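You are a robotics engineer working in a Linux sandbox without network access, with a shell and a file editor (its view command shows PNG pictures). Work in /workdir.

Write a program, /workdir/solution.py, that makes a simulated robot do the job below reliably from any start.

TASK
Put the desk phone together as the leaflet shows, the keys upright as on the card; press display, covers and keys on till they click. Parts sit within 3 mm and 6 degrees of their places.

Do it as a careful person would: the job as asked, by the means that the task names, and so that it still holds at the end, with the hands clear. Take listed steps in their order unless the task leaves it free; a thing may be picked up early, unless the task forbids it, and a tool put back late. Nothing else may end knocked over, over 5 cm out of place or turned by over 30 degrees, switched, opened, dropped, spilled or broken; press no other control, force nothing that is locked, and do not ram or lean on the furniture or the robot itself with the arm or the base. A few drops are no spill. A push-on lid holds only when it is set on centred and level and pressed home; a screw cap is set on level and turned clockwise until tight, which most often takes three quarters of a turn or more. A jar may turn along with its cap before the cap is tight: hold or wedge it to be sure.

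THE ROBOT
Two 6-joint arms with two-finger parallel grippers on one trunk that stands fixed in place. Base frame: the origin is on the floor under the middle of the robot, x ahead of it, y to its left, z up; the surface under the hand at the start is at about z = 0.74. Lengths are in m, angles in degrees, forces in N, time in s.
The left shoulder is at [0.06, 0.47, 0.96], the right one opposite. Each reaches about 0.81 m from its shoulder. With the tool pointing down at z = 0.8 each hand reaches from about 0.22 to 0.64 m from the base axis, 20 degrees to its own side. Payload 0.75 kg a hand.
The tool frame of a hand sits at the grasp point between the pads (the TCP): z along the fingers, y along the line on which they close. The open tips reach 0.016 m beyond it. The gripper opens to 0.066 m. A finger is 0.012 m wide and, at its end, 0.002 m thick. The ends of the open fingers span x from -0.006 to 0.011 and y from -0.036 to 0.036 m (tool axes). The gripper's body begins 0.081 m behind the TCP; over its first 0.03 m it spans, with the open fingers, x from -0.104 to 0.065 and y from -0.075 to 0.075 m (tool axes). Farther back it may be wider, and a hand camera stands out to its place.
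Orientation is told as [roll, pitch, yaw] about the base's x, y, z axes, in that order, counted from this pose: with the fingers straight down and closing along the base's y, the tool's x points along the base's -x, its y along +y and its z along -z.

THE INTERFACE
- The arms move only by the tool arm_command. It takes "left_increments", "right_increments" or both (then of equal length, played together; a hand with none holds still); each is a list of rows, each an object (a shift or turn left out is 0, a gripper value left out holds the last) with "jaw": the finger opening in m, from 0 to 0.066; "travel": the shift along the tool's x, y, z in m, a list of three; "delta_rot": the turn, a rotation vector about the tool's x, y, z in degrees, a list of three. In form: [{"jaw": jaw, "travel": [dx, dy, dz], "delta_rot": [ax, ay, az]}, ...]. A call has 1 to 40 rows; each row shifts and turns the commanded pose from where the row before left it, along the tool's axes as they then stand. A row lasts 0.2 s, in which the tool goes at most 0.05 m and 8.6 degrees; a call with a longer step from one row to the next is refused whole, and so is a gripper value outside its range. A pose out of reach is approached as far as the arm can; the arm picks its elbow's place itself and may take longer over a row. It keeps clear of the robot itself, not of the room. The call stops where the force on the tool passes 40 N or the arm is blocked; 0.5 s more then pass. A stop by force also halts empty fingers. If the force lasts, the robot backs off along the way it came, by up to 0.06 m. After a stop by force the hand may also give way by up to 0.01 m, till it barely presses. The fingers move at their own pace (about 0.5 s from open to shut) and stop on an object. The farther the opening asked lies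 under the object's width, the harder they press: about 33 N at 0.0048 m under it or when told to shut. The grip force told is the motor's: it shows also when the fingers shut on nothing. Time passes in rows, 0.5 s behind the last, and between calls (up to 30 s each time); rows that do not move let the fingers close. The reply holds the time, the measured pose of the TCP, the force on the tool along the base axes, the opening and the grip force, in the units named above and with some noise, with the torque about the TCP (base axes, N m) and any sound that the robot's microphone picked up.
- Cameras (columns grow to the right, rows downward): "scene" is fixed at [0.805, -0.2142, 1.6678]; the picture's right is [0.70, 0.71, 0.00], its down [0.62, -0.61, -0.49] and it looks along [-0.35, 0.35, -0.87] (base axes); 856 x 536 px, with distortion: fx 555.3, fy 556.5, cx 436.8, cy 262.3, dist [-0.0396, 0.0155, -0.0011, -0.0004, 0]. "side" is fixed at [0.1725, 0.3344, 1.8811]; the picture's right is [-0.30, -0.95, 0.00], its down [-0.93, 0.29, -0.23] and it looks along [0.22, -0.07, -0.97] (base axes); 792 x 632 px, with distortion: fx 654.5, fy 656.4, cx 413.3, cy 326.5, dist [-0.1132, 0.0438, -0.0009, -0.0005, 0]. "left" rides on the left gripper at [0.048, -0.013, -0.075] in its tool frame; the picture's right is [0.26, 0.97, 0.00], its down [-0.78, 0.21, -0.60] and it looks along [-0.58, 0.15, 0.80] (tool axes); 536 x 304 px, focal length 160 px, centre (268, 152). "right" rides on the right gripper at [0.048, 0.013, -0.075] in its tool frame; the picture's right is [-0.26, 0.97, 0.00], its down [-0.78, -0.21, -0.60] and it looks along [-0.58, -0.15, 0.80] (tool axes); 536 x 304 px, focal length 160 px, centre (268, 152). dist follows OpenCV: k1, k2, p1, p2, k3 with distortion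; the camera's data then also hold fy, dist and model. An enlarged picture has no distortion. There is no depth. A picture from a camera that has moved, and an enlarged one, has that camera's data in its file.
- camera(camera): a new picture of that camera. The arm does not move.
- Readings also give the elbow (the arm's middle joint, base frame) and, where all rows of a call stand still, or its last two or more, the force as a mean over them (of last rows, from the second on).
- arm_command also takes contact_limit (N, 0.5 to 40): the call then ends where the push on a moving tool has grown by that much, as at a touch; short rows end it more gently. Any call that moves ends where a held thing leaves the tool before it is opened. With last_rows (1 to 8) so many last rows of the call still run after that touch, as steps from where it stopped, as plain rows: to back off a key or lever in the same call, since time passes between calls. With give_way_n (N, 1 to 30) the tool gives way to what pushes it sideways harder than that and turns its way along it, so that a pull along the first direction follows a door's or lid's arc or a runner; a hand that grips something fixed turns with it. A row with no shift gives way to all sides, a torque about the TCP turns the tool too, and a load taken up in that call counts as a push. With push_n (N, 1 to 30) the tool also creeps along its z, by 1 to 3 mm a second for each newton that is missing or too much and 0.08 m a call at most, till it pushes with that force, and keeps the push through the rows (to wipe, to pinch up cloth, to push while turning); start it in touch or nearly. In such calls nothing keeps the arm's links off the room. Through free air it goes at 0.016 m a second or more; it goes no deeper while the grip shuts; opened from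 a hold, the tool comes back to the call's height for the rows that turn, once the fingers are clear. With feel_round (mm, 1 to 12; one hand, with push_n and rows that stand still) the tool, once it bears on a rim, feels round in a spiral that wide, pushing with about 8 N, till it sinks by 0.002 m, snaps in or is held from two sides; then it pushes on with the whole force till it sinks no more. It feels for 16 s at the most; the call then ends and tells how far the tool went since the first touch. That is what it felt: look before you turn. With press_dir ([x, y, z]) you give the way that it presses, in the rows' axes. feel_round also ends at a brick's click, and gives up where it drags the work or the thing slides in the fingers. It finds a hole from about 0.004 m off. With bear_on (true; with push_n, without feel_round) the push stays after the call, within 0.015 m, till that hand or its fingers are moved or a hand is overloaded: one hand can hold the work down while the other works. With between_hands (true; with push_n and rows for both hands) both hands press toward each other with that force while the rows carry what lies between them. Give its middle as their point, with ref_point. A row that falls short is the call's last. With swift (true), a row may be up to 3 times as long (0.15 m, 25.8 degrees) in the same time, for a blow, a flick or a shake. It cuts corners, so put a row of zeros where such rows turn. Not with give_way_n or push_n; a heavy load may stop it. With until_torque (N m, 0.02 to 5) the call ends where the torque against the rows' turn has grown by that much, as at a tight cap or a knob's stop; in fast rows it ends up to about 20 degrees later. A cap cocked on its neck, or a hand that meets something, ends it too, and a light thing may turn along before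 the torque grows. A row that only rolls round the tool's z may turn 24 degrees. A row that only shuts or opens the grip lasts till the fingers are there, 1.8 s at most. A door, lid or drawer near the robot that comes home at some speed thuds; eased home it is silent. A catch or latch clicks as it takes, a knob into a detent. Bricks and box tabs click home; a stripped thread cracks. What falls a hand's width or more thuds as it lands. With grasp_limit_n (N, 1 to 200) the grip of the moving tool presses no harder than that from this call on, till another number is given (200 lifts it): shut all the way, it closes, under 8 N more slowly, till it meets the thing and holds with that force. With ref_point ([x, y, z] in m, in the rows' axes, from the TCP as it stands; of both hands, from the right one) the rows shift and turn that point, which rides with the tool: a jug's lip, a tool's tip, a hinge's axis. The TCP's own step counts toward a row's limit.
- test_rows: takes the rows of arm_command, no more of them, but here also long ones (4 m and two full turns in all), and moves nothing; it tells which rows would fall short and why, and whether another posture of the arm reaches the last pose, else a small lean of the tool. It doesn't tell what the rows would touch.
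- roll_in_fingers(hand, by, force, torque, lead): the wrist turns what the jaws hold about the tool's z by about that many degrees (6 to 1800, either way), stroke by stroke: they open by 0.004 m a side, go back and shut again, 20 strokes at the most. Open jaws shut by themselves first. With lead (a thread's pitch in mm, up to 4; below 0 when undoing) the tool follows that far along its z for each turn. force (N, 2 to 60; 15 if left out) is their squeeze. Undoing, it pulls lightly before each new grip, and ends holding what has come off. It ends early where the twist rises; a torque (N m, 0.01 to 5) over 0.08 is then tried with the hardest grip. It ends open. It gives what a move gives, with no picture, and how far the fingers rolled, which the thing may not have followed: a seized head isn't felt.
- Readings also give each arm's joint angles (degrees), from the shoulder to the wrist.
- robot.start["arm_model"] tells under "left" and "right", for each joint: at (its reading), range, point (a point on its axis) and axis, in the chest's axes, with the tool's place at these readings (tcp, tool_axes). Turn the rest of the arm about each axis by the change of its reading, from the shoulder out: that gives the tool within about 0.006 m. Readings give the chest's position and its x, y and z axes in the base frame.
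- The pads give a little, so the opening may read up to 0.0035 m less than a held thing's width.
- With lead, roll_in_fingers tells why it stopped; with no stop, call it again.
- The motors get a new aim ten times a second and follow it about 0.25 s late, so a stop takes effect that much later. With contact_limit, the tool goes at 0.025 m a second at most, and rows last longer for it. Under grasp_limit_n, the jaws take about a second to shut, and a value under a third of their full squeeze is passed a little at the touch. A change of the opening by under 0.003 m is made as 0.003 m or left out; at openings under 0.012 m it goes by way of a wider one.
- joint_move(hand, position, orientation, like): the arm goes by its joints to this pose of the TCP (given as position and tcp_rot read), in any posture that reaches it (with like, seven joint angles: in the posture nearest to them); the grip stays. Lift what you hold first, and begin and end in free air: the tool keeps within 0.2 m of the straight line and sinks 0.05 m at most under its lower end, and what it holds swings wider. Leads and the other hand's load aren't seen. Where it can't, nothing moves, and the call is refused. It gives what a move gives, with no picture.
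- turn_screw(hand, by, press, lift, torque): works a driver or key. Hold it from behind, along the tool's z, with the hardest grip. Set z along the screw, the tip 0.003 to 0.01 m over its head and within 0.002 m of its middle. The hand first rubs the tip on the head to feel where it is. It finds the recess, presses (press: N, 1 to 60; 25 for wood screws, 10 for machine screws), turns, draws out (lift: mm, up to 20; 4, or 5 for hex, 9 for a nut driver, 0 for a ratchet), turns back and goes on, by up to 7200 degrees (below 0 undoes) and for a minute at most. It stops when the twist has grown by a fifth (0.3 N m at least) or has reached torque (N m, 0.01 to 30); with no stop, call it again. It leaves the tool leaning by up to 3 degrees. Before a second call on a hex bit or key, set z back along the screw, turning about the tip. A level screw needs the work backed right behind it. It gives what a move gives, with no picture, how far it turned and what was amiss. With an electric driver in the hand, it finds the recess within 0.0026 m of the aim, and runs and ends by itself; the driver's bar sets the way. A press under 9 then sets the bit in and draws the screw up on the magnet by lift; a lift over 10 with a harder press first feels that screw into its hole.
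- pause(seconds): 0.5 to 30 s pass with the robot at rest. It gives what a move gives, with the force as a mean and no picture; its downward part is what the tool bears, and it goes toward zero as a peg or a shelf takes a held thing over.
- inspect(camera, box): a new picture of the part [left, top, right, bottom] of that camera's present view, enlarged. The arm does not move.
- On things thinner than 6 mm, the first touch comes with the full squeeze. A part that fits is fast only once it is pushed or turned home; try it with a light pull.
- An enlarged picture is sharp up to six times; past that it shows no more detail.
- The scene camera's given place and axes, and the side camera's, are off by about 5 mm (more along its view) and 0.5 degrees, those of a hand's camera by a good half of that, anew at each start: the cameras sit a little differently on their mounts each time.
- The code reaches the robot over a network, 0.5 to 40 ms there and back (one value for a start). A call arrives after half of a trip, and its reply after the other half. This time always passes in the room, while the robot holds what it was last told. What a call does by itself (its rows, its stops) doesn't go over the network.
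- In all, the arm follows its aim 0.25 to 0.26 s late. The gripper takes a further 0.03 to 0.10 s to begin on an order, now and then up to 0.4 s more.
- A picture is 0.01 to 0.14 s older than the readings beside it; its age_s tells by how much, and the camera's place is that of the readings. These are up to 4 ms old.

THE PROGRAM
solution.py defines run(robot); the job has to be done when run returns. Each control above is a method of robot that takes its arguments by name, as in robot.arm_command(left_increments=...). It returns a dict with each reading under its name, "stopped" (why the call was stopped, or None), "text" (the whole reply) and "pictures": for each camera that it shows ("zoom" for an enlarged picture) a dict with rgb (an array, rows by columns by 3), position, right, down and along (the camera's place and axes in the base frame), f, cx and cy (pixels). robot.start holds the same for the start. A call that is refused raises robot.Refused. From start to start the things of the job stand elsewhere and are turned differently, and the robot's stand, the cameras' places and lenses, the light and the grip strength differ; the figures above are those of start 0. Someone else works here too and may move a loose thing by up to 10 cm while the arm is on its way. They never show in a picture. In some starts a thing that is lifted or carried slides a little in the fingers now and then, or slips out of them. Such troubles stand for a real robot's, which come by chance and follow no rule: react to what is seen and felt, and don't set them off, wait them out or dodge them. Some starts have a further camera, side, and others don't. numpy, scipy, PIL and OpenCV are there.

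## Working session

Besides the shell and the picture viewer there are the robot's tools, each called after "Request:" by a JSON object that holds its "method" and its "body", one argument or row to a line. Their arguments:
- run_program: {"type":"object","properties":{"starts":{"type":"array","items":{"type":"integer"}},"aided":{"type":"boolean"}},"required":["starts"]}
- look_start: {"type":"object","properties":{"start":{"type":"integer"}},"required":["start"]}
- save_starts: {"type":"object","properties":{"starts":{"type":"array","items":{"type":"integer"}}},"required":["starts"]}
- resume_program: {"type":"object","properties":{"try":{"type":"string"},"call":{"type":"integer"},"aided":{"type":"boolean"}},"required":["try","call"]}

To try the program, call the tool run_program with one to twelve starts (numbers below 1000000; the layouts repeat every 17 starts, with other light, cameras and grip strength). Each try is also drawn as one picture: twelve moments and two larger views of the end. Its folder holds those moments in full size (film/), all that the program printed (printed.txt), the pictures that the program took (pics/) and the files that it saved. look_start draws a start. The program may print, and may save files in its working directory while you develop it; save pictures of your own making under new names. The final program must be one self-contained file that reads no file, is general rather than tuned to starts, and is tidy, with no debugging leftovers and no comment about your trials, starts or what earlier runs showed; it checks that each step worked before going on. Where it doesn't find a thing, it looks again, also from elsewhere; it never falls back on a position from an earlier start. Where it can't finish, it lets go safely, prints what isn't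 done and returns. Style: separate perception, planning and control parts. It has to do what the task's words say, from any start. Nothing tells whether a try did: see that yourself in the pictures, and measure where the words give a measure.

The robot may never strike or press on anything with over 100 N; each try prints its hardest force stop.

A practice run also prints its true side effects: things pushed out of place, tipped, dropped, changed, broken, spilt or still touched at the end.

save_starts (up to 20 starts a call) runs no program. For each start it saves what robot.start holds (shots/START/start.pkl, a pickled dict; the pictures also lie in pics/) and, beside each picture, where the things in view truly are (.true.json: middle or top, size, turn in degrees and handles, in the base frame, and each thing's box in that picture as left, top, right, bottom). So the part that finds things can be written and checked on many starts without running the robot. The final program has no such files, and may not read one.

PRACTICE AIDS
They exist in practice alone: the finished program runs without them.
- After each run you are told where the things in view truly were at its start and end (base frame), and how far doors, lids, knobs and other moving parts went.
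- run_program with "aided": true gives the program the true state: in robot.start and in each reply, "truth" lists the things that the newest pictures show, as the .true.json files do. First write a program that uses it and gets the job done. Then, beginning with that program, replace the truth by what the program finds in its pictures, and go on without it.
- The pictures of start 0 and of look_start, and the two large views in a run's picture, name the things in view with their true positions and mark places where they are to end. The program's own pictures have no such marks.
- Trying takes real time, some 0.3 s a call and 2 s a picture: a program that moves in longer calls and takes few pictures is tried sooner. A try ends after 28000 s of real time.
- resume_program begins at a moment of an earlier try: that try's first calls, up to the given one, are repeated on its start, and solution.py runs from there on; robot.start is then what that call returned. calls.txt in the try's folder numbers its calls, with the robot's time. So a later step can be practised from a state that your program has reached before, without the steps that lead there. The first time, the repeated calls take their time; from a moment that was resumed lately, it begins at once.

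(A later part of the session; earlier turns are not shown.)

```bash
cd /workdir; cat src/g_control.py src/h_plan.py
```

```text
# ======================================================================================
# Control
# ======================================================================================

class Link:
    """The robot's calls, and the newest readings that they gave."""

    def __init__(self, robot):
        self.robot, self.readings = robot, robot.start
        self.clicks = 0

    def call(self, name, **arguments):
        reply = getattr(self.robot, name)(**arguments)
        if "left_position" in reply:
            self.readings = reply
        self.clicks += any(sound in str(reply.get("heard")) for sound in ("snap", "click"))
        return reply


class Arm:
    """Moves one arm in true coordinates, making up for its joints' friction."""

    OPEN = 66.0
    STILL = {"travel": [0, 0, 0]}
    LEAST_MOVE = np.array([0.03, 0.05, 0.1, 0.08, 0.08, 0.15]) * DEG
    STIFFNESS = np.array([300, 330, 200, 100, 100, 50]) * 1000.0  # N mm per radian

    def __init__(self, link, side):
        self.link, self.side, self.hand = link, side, Hand(side)
        self.lens = link.robot.start["pictures"][side]
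        self.reading_bias = self.told_tool()[:3, 3] - self.hand.told_tool(self.lens)[:3, 3]
        self.aim = self.joints()  # what the motors were last told
        self.astray = True  # after a stop, the aim is known only roughly
        self.learnt_lag = np.zeros((2, 6))

    def reading(self, name):
        return self.link.readings[f"{self.side}_{name}"]

    def told_tool(self):
        turn = Rotation.from_euler("xyz", self.reading("tcp_rot"), degrees=True).as_matrix()
        return pose(1000 * np.array(self.reading("position")), turn @ FINGERS_DOWN)

    def joints(self):
        return self.hand.kinematics.joints(shifted(self.told_tool(), -self.reading_bias))

    def tool(self):
        return self.hand.tool(self.joints())

    def gap(self):
        return 1000 * self.reading("finger_gap")

    def force(self):
        return np.array(self.link.readings.get(f"{self.side}_mean force", self.reading("contact_force")))

    # ---- pictures ----

    def picture(self, points=None, margin=0.0):
        """The whole view, or the part of it that holds the points and a margin round them."""
        if points is None:
            return self.link.call("camera", camera=self.side)["pictures"][self.side]
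        whole = self.blank_view()
        pixels = whole.pixels(points)
        border = margin * whole.f / norm(points - whole.eye).min()
        low, high = np.maximum(pixels.min(0) - border, 0), np.minimum(pixels.max(0) + border, whole.size)
        half = whole.size / 2 * np.clip(((high - low) / whole.size).max(), 1 / 6, 1)
        middle = np.clip((low + high) / 2, half, whole.size - half)
        frame = np.r_[middle - half, middle + half].round().astype(int)
        return self.link.call("inspect", camera=self.side, box=frame.tolist())["pictures"]["zoom"]

    def blank_view(self):
        """What the camera covers as the hand now stands, without taking a picture."""
        view = View(self.lens, self.tool() @ self.hand.mount)
        view.tool = self.tool()
        Fingers(self.gap()).cover(view, view.tool)
        return view

    def look(self, points=None, margin=0.0):
        picture = self.picture(points, margin)
        offset = self.told_tool()[:3, 3] - self.hand.told_tool(picture)[:3, 3]
        self.reading_bias = self.reading_bias + 0.1 * np.clip(offset - self.reading_bias, -0.5, 0.5)
        return self.hand.view(picture, self.gap())

    # ---- motion ----

    def lag(self, q):
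        """How far each joint trails its aim while its angle falls (row 0) or rises (row 1)."""
        load = (self.hand.kinematics.UPPER * np.sin(q[1]) + self.hand.kinematics.FORE * np.sin(q[1] + q[2]) - 450) / 100
        usual = np.array([[-0.2, -2.3 - 0.25 * load, -0.95 - 0.3 * load, -0.1, -0.15, -0.3],
                          [0.1, -0.1 - 0.2 * load, -0.05 - 0.05 * load, 0.15, 0.3, 0.25]])
        return usual * DEG + self.learnt_lag

    def play(self, aims, jaw=None, rest=0):
        """Sends joint aims as rows. Returns False if a stop cut them short."""
        rows, kinematics = [], self.hand.kinematics
        for aim in aims:
            before, after = kinematics.tool(self.aim), kinematics.tool(aim)
            distance, angle = gap_between(before, after)
            count = int(max(distance / 49, angle / (8.5 * DEG))) + 1
            shift, turn = (after - before)[:3, 3] / count, rot_vector(inverse(before) @ after) / count
            for i in range(count):
                axes = before[:3, :3] @ rot(i * turn)
                rows.append({"travel": (shift @ axes / 1000).tolist(), "delta_rot": (turn / DEG).tolist()})
            self.aim = aim
        rows += [self.STILL] * max(rest, 0 if rows else 1)
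        if jaw is not None:
            rows[0] = {**rows[0], "jaw": float(np.clip(jaw, 0, self.OPEN)) / 1000}
        for first in range(0, len(rows), 40):
            reply = self.link.call("arm_command", **{f"{self.side}_increments": rows[first:first + 40]})
            if reply["stopped"] or "out of reach" in reply["text"]:
                self.aim, self.astray = self.joints(), True
                return False
        return True

    def jump(self, tool):
        """A move through free air that also sets the motors' aim to a known value."""
        aim = self.hand.joints(tool)
        told = self.hand.kinematics.tool(aim)
        angles = Rotation.from_matrix(told[:3, :3] @ FINGERS_DOWN).as_euler("xyz", degrees=True)
        self.link.call("joint_move", hand=self.side, position=(told[:3, 3] / 1000).tolist(), orientation=angles.tolist())
        self.aim, self.astray = aim, False

    def follow(self, path, jaw=None, rest=0, extra=np.zeros(6)):
        """Leads the joints along a path; one that has next to no way to go is left alone."""
        stands, aim, aims = self.joints(), self.aim, []
        rising, run = np.zeros(6, int), np.zeros(6)
        for q in path:
            moves = np.abs(q - stands) > self.LEAST_MOVE
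            now = np.where(moves, q > stands, rising)
            run = np.where(now == rising, run, 0) + moves * np.abs(q - stands)
            rising, stands = now, np.where(moves, q, stands)
            aim = np.where(moves, q + self.lag(q)[rising, np.arange(6)] + extra, aim)
            aims.append(aim)
        if not self.play(aims, jaw, rest):
            return False
        miss = np.clip(stands - self.joints(), -0.5 * DEG, 0.5 * DEG)
        self.learnt_lag[rising, np.arange(6)] += 0.3 * miss * (run > 0.6 * DEG) * (self.force()[2] < 4)
        self.learnt_lag = np.clip(self.learnt_lag, -DEG, DEG)
        return True

    def move(self, target, stride=35, jaw=None, rest=0):
        return self.follow(self.hand.line(self.tool(), target, stride), jaw, rest)

    def fine_step(self, target, point, lever):
        """The joint step to a near pose that leaves the elbow alone, and what each joint does.

        A turn counts as much as the shift that it makes at the end of the lever.
        """
        tool, weight = self.tool(), np.repeat((1.0, lever), 3)
        slopes = self.hand.slopes(self.joints(), point) * weight[:, None] * (1, 1, 0, 1, 1, 1)
        wanted = weight * step_from(target @ inverse(tool), carry(tool, point))
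        return np.linalg.lstsq(slopes, wanted, rcond=1e-6)[0], slopes

    def line_up(self, target, point, lever, tolerance, tries):
        """Sets waist and wrist so that the shoulder alone will lower the tool to the target.

        Shoulder and elbow jump when they reverse, so they take no part. Returns the miss.
        """
        extra = np.zeros(6)
        for attempt in range(tries + 1):
            before = self.joints()
            step, slopes = self.fine_step(target, point, lever)
            step[1] = 0
            miss = norm(slopes @ step)
            if miss < tolerance or attempt == tries or not self.follow([before + step], extra=extra):
                return miss
            done = self.joints() - before
            extra = np.where(np.abs(done) < 0.4 * np.abs(step), extra + np.clip(step - done, -0.2 * DEG, 0.2 * DEG), 0)

    def lower(self, target, point):
        """Lowers the point to the target's height by the shoulder alone. Returns what is left."""
        def above():
            return (carry(self.tool(), point) - carry(target, point))[2]

        if above() > 0.4:
            q = self.joints()
            step = np.eye(6)[1] * above() / -self.hand.slopes(q, point)[2, 1]
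            self.follow([q + share * step for share in eased(above() / 4)])
        return above()

    def push(self, newtons, point):
        """Bears down harder with a point that already rests on something."""
        step = -newtons * self.hand.slopes(self.joints(), point)[2] / self.STIFFNESS
        return self.play([self.aim + step / 2, self.aim + step], rest=1)

    def relax(self):
        """Takes any push off, so that the joints' friction alone holds the arm."""
        q = self.joints()
        self.play([(self.aim + q + self.lag(q).mean(0)) / 2, q + self.lag(q).mean(0)])

    def grip(self, jaw):
        self.play([], jaw)
        return self.gap()


# ======================================================================================
# Planning
# ======================================================================================

@dataclass(eq=False)
class Thing:
    kind: Kind
    frame: np.ndarray
    name: str
    fitted: bool = False  # it is the tub, or sits in it

    @property
    def body(self):
        return self.kind.shape, self.frame

    @property
    def corners(self):
        return carry(self.frame, self.kind.shape.corners)


@functools.cache
def gripper_points(opening):
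    """Points on the fingers and the gripper's body, and the room that each should keep."""
    rows = [(x, side * (opening / 2 + y), 15.6 - up, 0.04 * up)
            for up in (0, 2, 4, 7, 10, 14, 19, 25, 32, 42, 54)
            for x in np.linspace(-0.8 - 0.364 * up, 8.9 + 0.194 * up, 3)
            for y in (0.1 * up, 1.5 + 0.458 * up) for side in (1, -1)]
    rows += [(x, side * (opening / 2 + y), -51, 3) for x in (-26, 29) for y in (6, 28) for side in (1, -1)]
    rows += [(x, y, -81, 4) for x in (-104, -60, 0, 65) for y in np.linspace(-75, 75, 9)]
    rows += [(x, y, -66, 4) for x in (40, 62) for y in (-28, 0, 28)]
    rows += [(x, y, -130, 4) for x in (-125, 60) for y in (-60, 0, 60)]
    table = np.array(rows)
    return table[:, :3], table[:, 3]


class Scene:
    """What is known of the table: the things on it, and the room that is free round them."""

    NEAR_LIMIT, SIDE_LIMITS = 180.0, (-520.0, 900.0)
    LEAFLET_SLOPE = 65 * DEG

    def __init__(self):
        self.things, self.map = {}, None
        self.far_edge = ([0.0], [600.0])

    def use_map(self, table_map):
        self.map = table_map
        self.far_edge = (table_map.places[0, :, 1], table_map.far_edge())

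    def bodies(self, without=None):
        return [thing.body for thing in self.things.values() if thing is not without]

    def phone(self):
        return [thing for thing in self.things.values() if thing.fitted]

    def move_phone(self, motion):
        """Takes over the part of a seen motion that a thing on the table can make."""
        tub = self.things["tub"].frame
        level = levelled(motion @ tub) @ inverse(tub)
        for thing in self.phone():
            thing.frame = level @ thing.frame

    def seats(self, thing):
        """The poses in which a part is home. Display and keys go by the board as it lies."""
        seat = np.array(thing.kind.seat, float)
        if thing.kind.name == "key":
            row, column = divmod(KEY_LAYOUT.index(thing.name[-1]), 3)
            seat[:2] += stem_place(column, row)
        base = self.things["board" if thing.kind.name in ("key", "display") else "tub"]
        return same_ways(thing.kind, base.frame @ pose(seat - base.kind.seat))

    def clearance(self, points, bodies, enough=15.0):
        """How far each point is from the bodies, the table, the leaflet and the robot's stand."""
        x, y, z = points.T
        ramp = (np.interp(y, *self.far_edge) - x) * np.sin(self.LEAFLET_SLOPE) + (z - TABLE) * np.cos(self.LEAFLET_SLOPE)
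        distance = np.minimum.reduce([z - TABLE, ramp, x - self.NEAR_LIMIT, y - self.SIDE_LIMITS[0],
                                      self.SIDE_LIMITS[1] - y, np.full(len(x), enough)])
        for shape, frame in bodies:
            local = carry(inverse(frame), points)
            near = ((local > shape.low - enough) & (local < shape.high + enough)).all(1)
            if near.any():
                distance[near] = np.minimum(distance[near], shape.distance(local[near]))
        return distance

    def hand_clearance(self, tool, opening, bodies):
        points, margins = gripper_points(round(opening))
        return (self.clearance(carry(tool, points), bodies) - margins).min()

    def free_spots(self, thing):
        """Places where a thing could lie in any bearing, with the room that it would have there."""
        table_map = self.map
        taken = table_map.blocked()
        for shape, frame in self.bodies(thing):
            taken |= table_map.under(shape, frame, 0)
        room = cv2.distanceTransform((~taken).astype(np.uint8), cv2.DIST_L2, 5) * table_map.CELL
        return table_map.places[..., :2], room - norm(thing.kind.shape.high[:2])


def same_ways(kind, frame):
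    return [frame @ pose(turn=rot_z(2 * np.pi * i / kind.turns)) for i in range(kind.turns)]


@dataclass(eq=False)
class Grasp:
    tool: np.ndarray  # the tool's pose in the part's frame
    width: float
    cost: float


@functools.cache
def grasps_for(kind):
    """All ways to hold a part, the fingers leaning within the gripped faces; best first."""
    grasps = []
    for grip, flip, lean in itertools.product(kind.grips, (0, 180), (0, -10, 10, -20, 20, -28, 28, -36, -44)):
        turn = rot_z((grip.facing + flip) * DEG) @ FINGERS_DOWN @ rot_y(lean * DEG)
        tool = pose(grip.place + turn @ (grip.overlap * UP - Fingers.TIP), turn)
        grasps.append(Grasp(tool, grip.width, grip.cost + (lean / 18) ** 2))
    return sorted(grasps, key=lambda grasp: grasp.cost)


@dataclass
class Plan:
    """A hand takes a part that lies at `start` by a grasp, and leaves it at `end`."""
    cost: float
    side: str = None
    grasp: Grasp = None
    start: np.ndarray = None
    end: np.ndarray = None
    home: bool = False


class Planner:
    """Chooses grasps, places to set things down, places to look from and ways through the air."""

    RELAY_COST = 7.0

    def __init__(self, scene, hands):
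        self.scene, self.hands = scene, hands

    def pose_cost(self, side, thing, grasp, frame, play):
        """How awkward it is to hold a part at a pose, with that much play for each finger."""
        tool = frame @ grasp.tool
        room = self.hands[side].room(tool) / DEG
        if room < 3:
            return np.inf
        opening = min(grasp.width + 2 * play, Arm.OPEN)
        others = self.scene.hand_clearance(tool, opening, self.scene.bodies(thing))
        if others < -0.5 or self.scene.hand_clearance(tool, grasp.width + 4, [(thing.kind.shape, frame)]) < 0.5:
            return np.inf
        return 40 / room + 6 / (others + 1.5)

    def best_way(self, side, thing, grasp, frames, play):
        return min(((self.pose_cost(side, thing, grasp, frame, play), frame) for frame in frames),
                   key=lambda pair: pair[0])

    def options(self, side, thing, frames, play):
        """Cost, grasp and pose for each grasp that works at one of the poses; best first."""
        found = [(*self.best_way(side, thing, grasp, frames, play), grasp) for grasp in grasps_for(thing.kind)]
        return sorted(((cost + grasp.cost, grasp, frame) for cost, frame, grasp in found if cost < np.inf),
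                      key=lambda option: option[0])

    def direct(self, thing, frame, endings):
        """The best plan that takes a part from a pose straight to its seat."""
        best = Plan(np.inf)
        for cost, side, grasp, seat in endings:
            if cost < best.cost:
                more, start = self.best_way(side, thing, grasp, same_ways(thing.kind, frame), 3)
                if cost + more < best.cost:
                    best = Plan(cost + more, side, grasp, start, seat, True)
        return best

    def spots(self, thing, sides, count):
        """Roomy places on the table within easy reach of the given arms."""
        places, room = self.scene.free_spots(thing)
        reach = np.max([norm(places - self.hands[side].kinematics.shoulder[:2]) for side in sides], 0)
        worth = (np.minimum(room, 35) - 0.25 * np.maximum(reach - 520, 0) - 0.02 * norm(places - thing.frame[:2, 3])
                 - 0.5 * np.maximum(300 - places[..., 0], 0))
        worth[room < 6] = -np.inf
        found = []
        while len(found) < count and worth.max() > -np.inf:
            found.append(places[np.unravel_index(worth.argmax(), worth.shape)])
            worth[norm(places - found[-1]) < 60] = -np.inf
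        return found

    def plan(self, thing):
        """Takes a part to its seat, or else to a spot from which it can be taken there."""
        endings = sorted(((cost, side, grasp, seat) for side in self.hands
                          for cost, grasp, seat in self.options(side, thing, self.scene.seats(thing), 1.5)),
                         key=lambda ending: ending[0])
        best = self.direct(thing, thing.frame, endings)
        if not endings or best.cost < endings[0][0] + self.RELAY_COST + 3:
            return best
        for side in self.hands:
            starts = self.options(side, thing, same_ways(thing.kind, thing.frame), 3)[:4]
            for spot in self.spots(thing, {side, endings[0][1]}, 4) if starts else ():
                for yaw in np.arange(12 // thing.kind.turns) * 30 * DEG:
                    end = flat_pose(*spot, TABLE, yaw)
                    onward = self.direct(thing, end, endings[:6]).cost + self.RELAY_COST - 3
                    for cost, grasp, start in starts:
                        if onward + cost < best.cost:
                            more, way = self.best_way(side, thing, grasp, same_ways(thing.kind, end), 3)
                            if onward + cost + more < best.cost:
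                                best = Plan(onward + cost + more, side, grasp, start, way)
        return best

    def opening(self, thing, grasp, frame, least):
        """The widest useful opening of the fingers round a part at a pose."""
        for play in (9, 7, 5, 4, 3, 2):
            opening = min(grasp.width + 2 * play, Arm.OPEN)
            bodies = [*self.scene.bodies(thing), (thing.kind.shape, frame)]
            if play > least and self.scene.hand_clearance(frame @ grasp.tool, opening, bodies) > 1 + play / 4:
                return opening
        return min(grasp.width + 2 * least, Arm.OPEN)

    def viewpoint(self, target, distance, sides, swerve=0.0):
        """An arm, and a pose of its tool, that show a target from as nearly above as may be."""
        for slant, side in itertools.product(np.array([10, 22, 34, 45, 55]) * DEG, sides):
            hand = self.hands[side]
            back = rot_z(swerve) @ unit((hand.kinematics.shoulder - target) * (1, 1, 0))
            for lean, facing in ((slant, back), (-slant, back), (slant, np.array([-1.0, 0, 0]))):
                tool = hand.aimed(target + distance * (np.sin(lean) * back + np.cos(lean) * UP), target, facing)
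                if hand.room(tool) > 6 * DEG and self.scene.hand_clearance(tool, Arm.OPEN, self.scene.bodies()) > 9:
                    return side, tool
        return None, None

    def outlook(self, side, blank, thing, held, seat):
        """A pose over a seat from which the phone shows well past the carried part."""
        hand, shape = self.hands[side], thing.kind.shape
        phone = [part.body for part in self.scene.phone()]
        view, best = blank.behind(shape, blank.tool @ held), (-np.inf, None)
        asides = [(0, 0, 0)] + [rot_z(turn * 45 * DEG)[:, 0] * far for turn in range(8) for far in (60, 120)]
        for aside, height in itertools.product(asides, (45, 90)):
            tool = shifted(seat, aside + height * UP) @ inverse(held)
            load = carry(tool @ held, shape.corners)
            if hand.room(tool) < 2 * DEG or min(self.scene.hand_clearance(tool, 40, ()), self.scene.clearance(load, ()).min()) < 8:
                continue
            view.camera = tool @ hand.mount
            points, along, weight, *_ = visible_edges(view, phone)
            slopes = pixel_slopes(view, points, across_edges(view, points, along)[2], seat[:3, 3])
            doubt = np.linalg.inv((slopes.T * weight / 6) @ slopes + np.linalg.inv(spread(3, (0.4, 0.4, 2))))
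            worth = -np.sqrt(doubt[0, 0] + doubt[1, 1] + 80**2 * doubt[5, 5]) - 0.002 * (norm(np.array(aside)) + height)
            best = max(best, (worth, tool), key=lambda pair: pair[0])
        return best[1]

    def route(self, side, start, goal, opening, thing=None, held=None):
        """Joint angles along a clear way: straight up, across as low as is safe, straight down."""
        hand, bodies = self.hands[side], self.scene.bodies(thing)
        points, margins = gripper_points(round(opening))
        if thing:
            load = carry(held, thing.kind.shape.points[::7])
            points, margins = np.vstack([points, load]), np.r_[margins, np.zeros(len(load))]
        best = (-np.inf, None)
        for height, inward in ((55, 0), (75, 0), (55, 1), (110, 0), (90, 1), (160, 1)):
            a, b = (raised(tool, max(TABLE + height - carry(tool, points)[:, 2].min(), 0)) for tool in (start, goal))
            stops = [hand.joints(a), hand.joints(b)]
            if inward:
                via = hand.joints(pose(hand.kinematics.shoulder + (400, 0, max(a[2, 3], b[2, 3]) - 960), FINGERS_DOWN))
                via[[0, 5]] = np.mean(stops, 0)[[0, 5]]
                stops.insert(1, via)
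            across = [q for ends in zip(stops, stops[1:]) for q in hand.swing(*ends)]
            least = [(self.scene.clearance(carry(hand.tool(q), points), bodies) - margins).min()
                     for q in (stops[0], *across)]
            spare = min(least) - min(least[0], least[-1], 10) + 2
            path = [*(hand.line(start, a, 30) if a[2, 3] > start[2, 3] + 1 else ()), *across,
                    *(hand.line(b, goal, 25) if b[2, 3] > goal[2, 3] + 1 else ())]
            best = max(best, (spare, path), key=lambda pair: pair[0])
            if spare > 0:
                break
        return best[1]
```

```bash
cd /workdir; cat src/i_crew.py src/j_work.py solution.py dev/debug.py dev/lib.py
```

```text
# ======================================================================================
# The job
# ======================================================================================

class Trouble(Exception):
    """A step did not work out; the table has to be looked over before another try."""


class Crew:
    """Both arms and what they know. One works at a time, while the other waits aside."""

    PARKS = {"left": pose((255, 650, 1000), FINGERS_DOWN), "right": pose((255, -400, 1000), FINGERS_DOWN)}

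    def __init__(self, robot):
        self.link, self.scene = Link(robot), Scene()
        self.arms = {side: Arm(self.link, side) for side in ("left", "right")}
        self.planner = Planner(self.scene, {side: arm.hand for side, arm in self.arms.items()})
        self.working = None

    def start(self):
        for side in ("right", "left"):
            self.arms[side].jump(self.PARKS[side])

    def use(self, side):
        if self.working not in (None, side):
            self.park()
        self.working = side
        return self.arms[side]

    def park(self):
        if self.working:
            self.travel(self.arms[self.working], self.PARKS[self.working], Arm.OPEN)
        self.working = None

    def travel(self, arm, goal, jaw=None, thing=None, held=None, rest=0):
        if arm.astray:
            arm.move(raised(arm.tool(), 40))
            arm.jump(raised(arm.tool(), 10))
        opening = max(arm.gap(), jaw or 0)
        if not arm.follow(self.planner.route(arm.side, arm.tool(), goal, opening, thing, held), jaw, rest):
            raise Trouble("the arm was stopped on its way")

    def look_at(self, shape, frame, margin, swerve=0.0):
        """Brings the nearer hand over a part and takes a picture of it."""
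        middle = carry(frame, shape.middle)
        sides = sorted(self.arms, key=lambda side: norm(self.arms[side].hand.kinematics.shoulder - middle)
                       - 120 * (side == self.working))
        side, tool = self.planner.viewpoint(middle, 150 + 0.8 * norm(shape.high[:2]), sides, swerve)
        if side is None:
            return None
        arm = self.use(side)
        self.travel(arm, tool, Arm.OPEN, rest=1)
        return arm.look(carry(frame, shape.corners), margin)


class Surveyor:
    """Calibrates the hands and finds the parts."""

    SWEEPS = {"left": (680, 430, 180), "right": (-70, -320)}
    # Places of the camera, and the ways that its side of the hand faces.
    EYES_OVER_BOARD = (((-40, 0, 230), (-1, 0, 0)), ((0, 30, 160), (-0.3, 1, 0)), ((0, -30, 160), (-0.3, -1, 0)))
    EYES = {"left": (((460, 330, 1020), (-1, 0, 0)), ((300, 280, 960), (-0.5, 0, 1)), ((400, 650, 1020), (-1, 0.5, 0))),
            "right": (((330, -60, 1080), (0, 0, 1)), ((420, 30, 1020), (0, 0, 1)), ((520, -150, 1060), (0, 0, 1)),
                      ((300, -250, 1100), (0.5, 0, 1)), ((330, 60, 950), (-0.5, 0, 1)))}
    ENOUGH = 0.58  # support from which on a fit is believed

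    def __init__(self, crew):
        self.crew, self.scene = crew, crew.scene

    def view_from(self, side, eye, target, back, points=None, margin=0.0):
        hand = self.crew.arms[side].hand
        tool = hand.aimed(np.array(eye, float), target, np.array(back, float))
        if hand.room(tool) < 4 * DEG or self.scene.hand_clearance(tool, Arm.OPEN, ()) < -12:
            return None
        arm = self.crew.use(side)
        self.crew.travel(arm, tool, Arm.OPEN, rest=1)
        return arm.look(points, margin)

    # ---- calibration ----

    def calibrate(self):
        for arm in self.crew.arms.values():
            fingers = Fingers(arm.gap()).points
            tips = carry(arm.tool(), fingers[fingers[:, 2] > -7])
            any(arm.hand.find_mount([arm.picture(), arm.picture(tips, 6)], arm.gap()) for _ in range(3))
        for _ in range(3):
            for arm in self.crew.arms.values():
                arm.hand.errors = np.zeros(9)
            board = self.find_board()
            if board is not None and self.calibrate_on(board):
                return True
        return False

    def find_board(self):
        for x, y in ((380, 420), (380, 180), (380, 650), (540, 420), (540, 180), (360, 0)):
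            view = self.view_from("left", (min(x - 40, 450), max(y, 130), 1060), (x, y, TABLE), (-1, 0.27, 0))
            for guess in TableMap([view]).candidates(BOARD, KINDS["board"].tint)[:2] if view else ():
                fits = [(locate([view], [(BOARD, start)], view.tool[:3, 3], spread(7, 3.5)), start)
                        for start in (guess @ pose(turn=rot_z(turn * np.pi / 2)) for turn in range(4))]
                fit, start = max(fits, key=lambda pair: pair[0].support)
                note("board", x, y, [round(f.support, 2) for f, _ in fits])  #D
                if fit.support > 0.45:
                    return levelled(fit.motion @ start)
        return None

    def calibrate_on(self, board):
        """Views the board from many sides. The last view tells whether it has lain still."""
        over = [(board[:3, 3] + offset, back) for offset, back in self.EYES_OVER_BOARD]
        stations = [("left", *eye) for eye in (*over, *self.EYES["left"])]
        stations += [("right", *eye) for eye in self.EYES["right"]] + stations[:1]
        sightings = []
        for number, (side, eye, back) in enumerate(stations):
            hand = self.crew.arms[side].hand
            first = all(sighting.hand is not hand for sighting in sightings)
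            view = self.view_from(side, eye, board[:3, 3], back, carry(board, BOARD.corners), 60 if first else 25)
            if view is None:
                continue
            prior = spread(7, 3.5) if first else spread(5, 1.5)
            found = locate([view], [(BOARD, board)], view.tool[:3, 3], prior).motion @ board
            fit = refine([view], [(BOARD, found)], found[:3, 3], spread(10, 3), reaches=(4, 3, 3))
            found = fit.motion @ found
            note("cal", side, round(fit.support, 2), off(found, board), quiet=True)  #D
            if number == len(stations) - 1 and (fit.support < self.ENOUGH or gap_between(found, board)[0] > 3):
                return False
            if fit.support >= self.ENOUGH:
                sightings.append(Sighting.of(hand, view, found, fit.information))
                board = calibrate(sightings, board)
        note("errors", [(a.hand.errors[:6] / DEG, a.hand.errors[6:]) for a in self.crew.arms.values()], len(sightings))  #D
        return all(sum(s.hand is arm.hand for s in sightings) >= 3 for arm in self.crew.arms.values())

    # ---- finding parts ----

    def sweep(self):
        views = []
        for side in sorted(self.SWEEPS, key=lambda side: side != self.crew.working):
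            for row, y in enumerate(self.SWEEPS[side]):
                for x in (260, 390, 520, 650)[::-1 if row % 2 else 1]:
                    eye = (np.clip(x - 40, 260, 418 + 0.1 * x), y if x < 500 or y != -70 else -170, 1040)
                    views.append(self.view_from(side, eye, (x, y, TABLE), (-1, 0.27 if side == "left" else -0.27, 0)))
        return TableMap([view for view in views if view])

    def examine(self, kind, guess, swerve=0.0):
        """A close look at a guess. Returns the support, the pose and the view."""
        shape, small = kind.shape, norm(kind.shape.high[:2]) < 20
        view = self.crew.look_at(shape, guess, 14, swerve)
        if view is None:
            return 0, guess, None
        turns = (0, 45, 90, 135) if small else (0, 180) if kind.turns == 1 else (0,)
        prior = spread((5, 5, 1.5), (0.4, 0.4, 15 if small else 3))
        starts = [guess @ pose(turn=rot_z(turn * DEG)) for turn in turns]
        fits = [(locate([view], [(shape, start)], carry(start, shape.middle), prior), start) for start in starts]
        fit, start = max(fits, key=lambda pair: pair[0].support)
        shown("examine " + kind.name, view, [(shape, fit.motion @ start)], [round(f.support, 2) for f, _ in fits], fit.motion @ start, kind)  #D
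        return fit.support, fit.motion @ start, view

    def survey(self):
        table_map = self.sweep()
        guesses = []
        for kind in KINDS.values():
            for guess in table_map.candidates(kind.shape, kind.tint)[:12 if kind.name == "key" else 1]:
                table_map.claim(kind.shape, guess)
                guesses.append((kind, guess))
        self.scene.use_map(table_map)
        faces = []
        for i, (kind, guess) in enumerate(sorted(guesses, key=lambda pair: pair[1][1, 3])):
            support, frame, view = self.examine(kind, guess)
            name = kind.name
            if kind.name == "key":
                name = "key " + KEY_LAYOUT[len(faces)]
                faces.append((key_face(view, frame), frame))
            self.scene.things[name] = Thing(kind, levelled(frame), name, kind.name == "tub")
        pickle.dump(faces, open("faces.pkl", "wb"))


class Fitter:
    """Takes parts up, sets them down and fits them, checking each step by eye."""

    SQUEEZE = 6.0

    def __init__(self, crew):
        self.crew, self.scene, self.planner = crew, crew.scene, crew.planner
        self.carried = None  # the thing in the working hand
        self.held = None  # its pose in the tool's frame
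        self.width = 0.0

    @property
    def arm(self):
        return self.crew.arms[self.crew.working]

    def install(self, thing):
        for _ in range(5):
            plan = self.planner.plan(thing)
            if plan.side is None:
                raise Trouble(f"no way to take the {thing.name}")
            note("PLAN", thing.name, plan.side, "home" if plan.home else plan.end[:2, 3], "cost %.1f" % plan.cost, describe(plan))  #D
            self.crew.use(plan.side)
            if not self.pick(thing, plan):
                continue
            if plan.home:
                return self.insert(thing, plan)
            self.set_down(thing, plan)
        raise Trouble(f"the {thing.name} did not get to its place")

    # ---- seeing ----

    def see_lying(self, thing, frame, doubt):
        shape = thing.kind.shape
        view = self.arm.look(carry(frame, shape.corners), 3 * doubt + 2)
        prior = spread((doubt, doubt, 1.3), (0.4, 0.4, min(doubt, 100 / norm(shape.high[:2]))))
        fit = locate([view], [(shape, frame)], carry(frame, shape.middle), prior, self.scene.bodies(thing))
        shown("lying " + thing.name, view, [(shape, fit.motion @ frame)], round(fit.support, 2), off(fit.motion @ frame, frame))  #D
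        if fit.support < Surveyor.ENOUGH - 0.08:
            raise Trouble(f"the {thing.name} is not where it was")
        return fit.motion @ frame

    def see_held(self, views, doubt):
        """Finds how the carried part sits in the fingers, in which it may have slid."""
        self.check_grip()
        shape, tool = self.carried.kind.shape, views[0].tool
        prior = spread((doubt, 0.5, doubt), (0.8, 2 * doubt, 0.8), tool)
        fit = locate(views, [(shape, tool @ self.held)], carry(tool, Fingers.TIP), prior)
        shown("held " + self.carried.name, views[-1], [(shape, fit.motion @ tool @ self.held)], round(fit.support, 2), off(inverse(tool) @ fit.motion @ tool @ self.held, self.held))  #D
        if fit.support > 0.4:
            self.held = inverse(tool) @ fit.motion @ tool @ self.held

    def see_phone(self, views, pivot, doubt, screens=()):
        """The motion from where the phone was thought to be to where it shows."""
        bodies = [thing.body for thing in self.scene.phone()]
        if self.carried:
            views = [view.behind(self.carried.kind.shape, view.tool @ self.held) for view in views]
        fit = locate(views, bodies, pivot, spread((doubt, doubt, 1.2), (0.4, 0.4, doubt / 3)), screens)
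        shown("phone", views[-1], [(s, fit.motion @ f) for s, f in bodies], round(fit.support, 2), int(fit.samples), step_text(fit.motion, pivot), screens=screens)  #D
        if fit.support < 0.35:
            raise Trouble("the phone is not where it was")
        self.scene.move_phone(fit.motion)
        return fit.motion

    def see_both(self, home, doubt):
        """Sees the carried part and the phone together. Returns the seat as it shows."""
        shape, seat = self.carried.kind.shape, self.scene.things["tub"].frame @ home
        points = np.vstack([carry(frame, shape.corners) for frame in (seat, self.arm.tool() @ self.held)])
        views = [self.arm.look(points, 22)]
        if views[0].f > 2.5 * self.arm.lens["f"] and doubt > 2:
            views.insert(0, self.arm.look(points, 80))
        self.see_held(views[-1:], doubt)
        return self.see_phone(views, seat[:3, 3], doubt) @ seat

    # ---- handling ----

    def check_grip(self):
        if self.arm.gap() < self.width - 4.2:
            name, self.carried = self.carried.name, None
            raise Trouble(f"the {name} has slipped out")

    def pick(self, thing, plan):
        """Takes a part up. Returns False if it lies so differently that a new plan is due."""
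        arm, grasp = self.arm, plan.grasp
        over = thing.kind.shape.high[2] - carry(grasp.tool, Fingers.TIP)[2]
        opening = self.planner.opening(thing, grasp, plan.start, 3)
        self.crew.travel(arm, raised(plan.start @ grasp.tool, max(over + 28, 42)), Arm.OPEN)
        frame = self.see_lying(thing, plan.start, 4)
        thing.frame = levelled(frame)
        if gap_between(frame, plan.start)[0] > 8:
            return False
        arm.move(raised(frame @ grasp.tool, over + 7), 15, opening)
        frame = self.see_lying(thing, frame, 1.5)
        target = frame @ grasp.tool
        arm.move(raised(target, 3.5), 8)
        miss = arm.line_up(target, Fingers.TIP, 30, 0.9, 3)
        left = arm.lower(target, Fingers.TIP)
        if left > 1:
            left = arm.lower(target, Fingers.TIP)
        error = step_from(inverse(arm.tool()) @ target, Fingers.TIP)
        gap = arm.grip(grasp.width - self.SQUEEZE)
        note("grip", thing.name, "open", opening, "miss %.1f left %.1f" % (miss, left), error[:3], error[3:] / DEG, "gap %.1f" % gap)  #D
        if not grasp.width - 4 < gap < grasp.width + 2:
            self.let_go(opening)
            raise Trouble(f"the {thing.name} was not gripped")
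        self.carried, self.width = thing, grasp.width
        self.held = motion_from(error * (1, 0, 1, 0, 1, 0), Fingers.TIP) @ inverse(grasp.tool)
        arm.move(raised(arm.tool(), 22), 12)
        self.check_grip()
        return True

    def let_go(self, opening):
        self.arm.relax()
        self.arm.grip(opening)
        self.carried = None
        self.arm.move(raised(self.arm.tool(), 35), 15)

    def carry_to(self, frame):
        self.crew.travel(self.arm, frame @ inverse(self.held), None, self.carried, self.held)
        self.check_grip()

    def set_down(self, thing, plan):
        arm = self.arm
        self.carry_to(raised(plan.end, 20))
        self.see_held([arm.look(carry(arm.tool() @ self.held, thing.kind.shape.corners), 12)], 3)
        point = self.held[:3, 3]
        arm.move(raised(plan.end, 3) @ inverse(self.held), 10)
        left = arm.lower(raised(plan.end, -2) @ inverse(self.held), point)
        thing.frame = levelled(arm.tool() @ self.held)
        note("set down", "left %.1f" % left, off(arm.tool() @ self.held, plan.end))  #D
        self.let_go(self.planner.opening(thing, plan.grasp, thing.frame, 3))

    def insert(self, thing, plan):
        arm, kind = self.arm, thing.kind
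        home = inverse(self.scene.things["tub"].frame) @ plan.end
        lever = max(norm(kind.shape.high[:2]) * 0.7, 25)
        for attempt in range(4):
            self.carry_to(raised(self.scene.things["tub"].frame @ home, kind.entry + 16))
            seat = self.see_both(home, 3)
            arm.move(raised(seat, kind.entry + 3 + lever / 50) @ inverse(self.held), 8)
            seat = self.see_both(home, 1.2)
            target, point = seat @ inverse(self.held), self.held[:3, 3]
            miss = arm.line_up(raised(target, kind.entry), point, lever, 0.45, 6)
            note("lined up %.2f" % miss, off(arm.tool() @ self.held, seat))  #D
            left = arm.lower(raised(target, kind.entry - 3), point)
            note("entered, left %.1f" % left, off(arm.tool() @ self.held, seat))  #D
            height = (arm.tool() @ self.held - seat)[2, 3]
            while height > 0.5:
                before = height
                arm.move(raised(target, max(height - 5, -2)), 5)
                height = (arm.tool() @ self.held - seat)[2, 3]
                note("  down", off(arm.tool() @ self.held, seat))  #D
                if before - height < 1.5:
                    break
            seat = self.see_both(home, 1.2)
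            highest = (carry(arm.tool() @ self.held, kind.shape.corners) - carry(seat, kind.shape.corners))[:, 2].max()
            note("seen", off(arm.tool() @ self.held, seat), "highest %.1f" % highest, truly(thing))  #D
            if highest < 4:
                break
        clicked = kind.clicks and self.press(point)
        note("pressed", clicked, off(arm.tool() @ self.held, seat))  #D
        thing.frame = self.scene.things["tub"].frame @ home
        self.let_go(self.planner.opening(thing, plan.grasp, thing.frame, 1.5))
        self.check_seat(thing, home)

    def press(self, point):
        clicks = self.crew.link.clicks
        for _ in range(7):
            if not self.arm.push(5, point) or self.crew.link.clicks > clicks:
                break
        note("pushes", _ + 1, self.arm.force())  #D
        return self.crew.link.clicks > clicks

    def check_seat(self, thing, home):
        arm, shape = self.arm, thing.kind.shape
        arm.move(raised(arm.tool(), 25 + 0.5 * norm(shape.high[:2])), jaw=Arm.OPEN, rest=1)
        view, seat = arm.look(thing.corners, 35), thing.frame
        seat = self.see_phone([view], seat[:3, 3], 3, [thing.body]) @ seat
        others = [other.body for other in self.scene.phone()]
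        fit = locate([view], [(shape, seat)], carry(seat, shape.middle), spread((1.5, 1.5, 2), (1.5, 1.5, 1.5)), others)
        shown("SEAT " + thing.name, view, [(shape, fit.motion @ seat)], round(fit.support, 2), off(fit.motion @ seat, seat), truly(thing), screens=others)  #D
        local = inverse(seat) @ fit.motion @ seat
        thing.frame, thing.fitted = self.scene.things["tub"].frame @ home @ levelled(local, 0), True
import sys; sys.path.insert(0,'/workdir/dev')
from lib import *
def cornered(seat,half,sign,back,height,slopes):
    sign=np.array(sign); c=np.r_[sign*half,0]
    return seat@shifted(turned_about(c,(-sign[1]*slopes[1],sign[0]*slopes[0],0)),np.r_[-sign*back,height])
def run(robot):
    crew=restore(robot,'/workdir/runs/016_start%d/ck/survey.ck'%(1 if 'start1' == os.getcwd()[-6:] else 14)); f=Fitter(crew); sc=crew.scene; th=sc.things['board']
    plan=f.planner.plan(th); arm=crew.use(plan.side); f.pick(th,plan); home=inverse(sc.things['tub'].frame)@plan.end; kind=th.kind
    rng=np.random.default_rng(0)
    for trial,mode in enumerate(['plain']*3+['++','+-','-+','--']*2+['feel']*2):
        seat=sc.things['tub'].frame@home
        tool=f.planner.outlook('left',arm.blank_view(),th,f.held,seat); f.carry_to(tool@f.held)
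        v=arm.look(sc.things['tub'].corners,15); f.see_held([arm.look(carry(arm.tool()@f.held,BOARD.corners),10)],2); seat=f.see_phone([v],seat[:3,3],3)@seat
        err=flat_pose(*(rng.choice([-1.5,1.5],2)),0,rng.choice([-.5,.5])*DEG) if mode!='plain' and trial>6 else np.eye(4)
        true=seat; seat=seat@err; H=lambda:arm.tool()@f.held; I=inverse(f.held); point=f.held[:3,3]
        note('TRIAL',mode,'outlook',off(tool@f.held,true),'err',off(seat,true))
        if mode in('plain','feel'):
            f.carry_to(raised(seat,kind.entry+5)); m=arm.line_up(raised(seat,kind.entry)@I,point,80,.45,8); arm.lower(raised(seat,kind.entry-3)@I,point); note('  in %.2f'%m,off(H(),true))
            if mode=='feel':
                r=crew.link.call('arm_command',left_increments=[Arm.STILL]*2,push_n=8,feel_round=5,press_dir=(arm.tool()[:3,:3].T@-UP).tolist()); note('  feel',r['text'][r['text'].find('chest axes')+70:][:300],off(H(),true)); arm.aim=arm.joints(); arm.astray=True
        else:
            sign=[1 if c=='+' else -1 for c in mode]; half=np.array([72.5,86.5]); sl=9/(2*half-10); P=lambda b,h,k:cornered(seat,half,sign,b,kind.entry+h,sl*k); c=np.r_[sign*half,0]
            C=lambda:(carry(inverse(true)@H(),c)-c-kind.entry*UP)
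            f.carry_to(P(10,5,1)); arm.move(P(8,-4.5,1)@I,5); a=C(); arm.move(P(2,-4.5,1)@I,5); b=C(); arm.move(P(-3.5,-4.5,1)@I,4); note('  corner',a,b,C(),off(H(),true))
            arm.move(P(-4.5,-6,.5)@I,3); a=C(); arm.move(P(-5,-7,0)@I,3); note('  level',a,C(),off(H(),true)); seat=P(-2.5,-kind.entry,0)
        if mode!='feel':
            for h in(5,-1): arm.move(raised(seat,h)@I,5)
        note('  end',off(H(),true)); f.see_held([arm.look(carry(H(),BOARD.corners),10)],2); note('  RESULT',mode,off(H(),true),truly(th))
        arm.move(raised(arm.tool(),30),10)
import os,sys,pickle,glob,time
cv2.setNumThreads(1)
np.set_printoptions(precision=1,suppress=True,linewidth=220)
NM={'tub':'phone tub','board':'circuit board','keypad cover':'keypad cover','cradle cover':'cradle cover','handset':'spare handset','display':'phone display','speaker':'phone speaker','plunger':'hook plunger'}
NM.update({'key '+a:b+' keycap' for a,b in zip('123456789*0#','one two three four five six seven eight nine star zero pound'.split())})
SH={NM[k]:v.shape for k,v in KINDS.items() if k!='key'}
def truthT(t): return flat_pose(t['centre'][0]*1000,t['centre'][1]*1000,740,t['yaw']*DEG)
def down(x,y,z,yaw=0): return pose((x,y,z),rot_z(yaw*DEG)@FINGERS_DOWN)
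def draw(view,bodies,screens=(),k=1):
    im=(255*(view.rgb[:,:,::-1]/255.)**.7).astype(np.uint8).copy()
    im[view.covered]=im[view.covered]//2+np.uint8([60,0,0])
    if k!=1: im=cv2.resize(im,None,fx=k,fy=k,interpolation=cv2.INTER_CUBIC)
    P,A,W,*_=visible_edges(view,bodies,screens) if bodies else ([],[],[])
    if len(P):
        for (u,v),w in zip((view.pixels(P)+.5)*k-.5,W): cv2.circle(im,(int(u*8),int(v*8)),6,(0,0,255) if w>.6 else (0,255,255),-1,cv2.LINE_AA,3)
    return im
def grid(ims,n,w,h):
    o=[]
    for im in ims:
        k=min(w/im.shape[1],h/im.shape[0]); im=cv2.resize(im,None,fx=k,fy=k,interpolation=cv2.INTER_AREA); z=np.zeros((h,w,3),np.uint8); z[:im.shape[0],:im.shape[1]]=im[:h,:w]; o.append(z)
    while len(o)%n: o.append(np.zeros_like(o[0]))
    return np.vstack([np.hstack(o[i:i+n]) for i in range(0,len(o),n)])
class Rec:
    now=None
    def __init__(s,robot): s.r=robot; s.start=robot.start; s.Refused=robot.Refused; s.n=0; s.t=0; s.truth={t['name']:t for t in robot.start.get('truth',[])}; Rec.now=s; s.log=open('log.txt','w',buffering=1); s.calls=open('calls.pkl','wb')
    def __getattr__(s,n):
        def f(**k):
            try: out=getattr(s.r,n)(**k)
            except s.Refused as e: note('!! REFUSED',n,str(e)[:300]); raise
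            s.n+=1; s.t=out.get('time_s',s.t); pickle.dump((s.n,n,k,{a:b for a,b in out.items() if a not in('pictures','truth')}),s.calls); s.calls.flush()
            s.truth.update({t['name']:t for t in out.get('truth',[])})
            for l in out['text'].split('\n'):
                if any(w in l.lower() for w in('sound','heard','click','thud','stopped','out of reach')): note('  !',l[:170])
            return out
        return f
def note(*a,quiet=False):
    r=Rec.now; s=' '.join(str(x) for x in a).replace('np.float64','').replace('array','')
    if r: r.log.write(f'{r.n} {s}\n')
    else: print(s)
def st(v): return '[%.1f %.1f %.1f|%.1f %.1f %.1f]'%(*v[:3],*(v[3:]/DEG))
def off(T,goal): return st(step_from(inverse(goal)@T,np.zeros(3)))
def step_text(m,p): return st(step_from(m,p))
def describe(plan):
    z=plan.grasp.tool[:3,:3]; return 'w%g lean %.0f at %s yaw %.0f'%(plan.grasp.width,np.arcsin(z[2,0])/DEG,plan.start[:2,3].round(),yaw_of((plan.start@plan.grasp.tool)[:3,:3]@FINGERS_DOWN)/DEG)
def truly(thing):
    tr=Rec.now.truth; a,b=tr.get(NM[thing.name]),tr.get('phone tub')
    if not a or not b: return ''
    p=carry(inverse(truthT(b)),np.array(a['centre'])*1000)
    return 'TRUE %s yaw %.0f tilt %s z %s'%(p[:2],wrap((a['yaw']-b['yaw'])*DEG)/DEG,a.get('tilt'),np.array(a['foot_top_z'])*1000-740)
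def shown(what,view,bodies,*more,screens=()):
    more=list(more)
    if more and isinstance(more[-1],Kind):
        kind=more.pop(); T=more.pop(); tr=[t for n,t in Rec.now.truth.items() if n==NM.get(kind.name) or (kind.name=='key' and 'keycap' in n)]
        t=min(tr,key=lambda t:norm((truthT(t)-T)[:2,3]),default=None); more.append(T[:3,3].round())
        if t and norm((truthT(t)-T)[:2,3])<25: more+=[t['name'],'d',(T-truthT(t))[:3,3],'yaw %.0f'%(wrap(yaw_of(T)-t['yaw']*DEG)/DEG)]
    note(what,*more); os.makedirs('dbg',exist_ok=True); n=Rec.now.n; name='dbg/%04d_%s'%(n,what.split()[0])
    cv2.imwrite(name+'.jpg',draw(view,bodies,screens),[1,85])
    shapes={id(k.shape):k.name for k in KINDS.values()}
    pickle.dump(dict(png=cv2.imencode('.jpg',view.rgb,[1,97])[1],f=view.f,centre=view.centre,camera=view.camera,tool=view.tool,covered=np.packbits(view.covered),bodies=[(shapes[id(s)],f) for s,f in bodies],screens=[(shapes[id(s)],f) for s,f in screens]),open(name+'.pkl','wb'))
def load_shown(path):
    d=pickle.load(open(path,'rb')); rgb=cv2.imdecode(d['png'],1); v=View(dict(rgb=rgb,f=d['f'],cx=d['centre'][0]+.5,cy=d['centre'][1]+.5),d['camera']); v.tool=d['tool']
    v.covered=np.unpackbits(d['covered'])[:v.covered.size].reshape(v.covered.shape)>0
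    return v,[(KINDS[n].shape,f) for n,f in d['bodies']],[(KINDS[n].shape,f) for n,f in d['screens']]
def checkpoint(name,crew):
    r=Rec.now; sc=crew.scene
    arms={s:{k:(v if k!='hand' else (v.mount,v.errors)) for k,v in a.__dict__.items() if k!='link'} for s,a in crew.arms.items()}
    os.makedirs('ck',exist_ok=True)
    pickle.dump(dict(arms=arms,truth=r.truth,n=r.n,working=crew.working,things=[(t.kind.name,t.frame,t.name,t.fitted) for t in sc.things.values()],map=sc.map and sc.map.__dict__,far=sc.far_edge,
        readings={k:v for k,v in crew.link.readings.items() if k not in('pictures',)}),open('ck/'+name.replace(' ','_').replace('*','s').replace('#','p')+'.ck','wb')); note('== checkpoint',name)
def restore(robot,path):
    d=pickle.load(open(path,'rb')); r=Rec(robot); r.truth=d['truth']; r.n=d['n']
    r.start={**d['readings'],'pictures':{s:a['lens'] for s,a in d['arms'].items()}}; crew=Crew(r)
    for s,a in d['arms'].items():
        arm=crew.arms[s]; arm.hand.mount,arm.hand.errors=a.pop('hand'); arm.__dict__.update(a)
    crew.working=d['working']; sc=crew.scene; sc.far_edge=d['far']
    if d['map']: sc.map=TableMap.__new__(TableMap); sc.map.__dict__.update(d['map'])
    for k,f,n,fit in d['things']: sc.things[n]=Thing(KINDS[k],f,n,fit)
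    return crew
import os; os.environ["OMP_NUM_THREADS"]="1"; os.environ["OPENBLAS_NUM_THREADS"]="1"
import sys,pickle,glob,time
for _f in sorted(glob.glob('/workdir/src/*.py')): exec(compile(open(_f).read(),_f,'exec'))
exec(compile(open('/workdir/dev/debug.py').read(),'/workdir/dev/debug.py','exec'))
```

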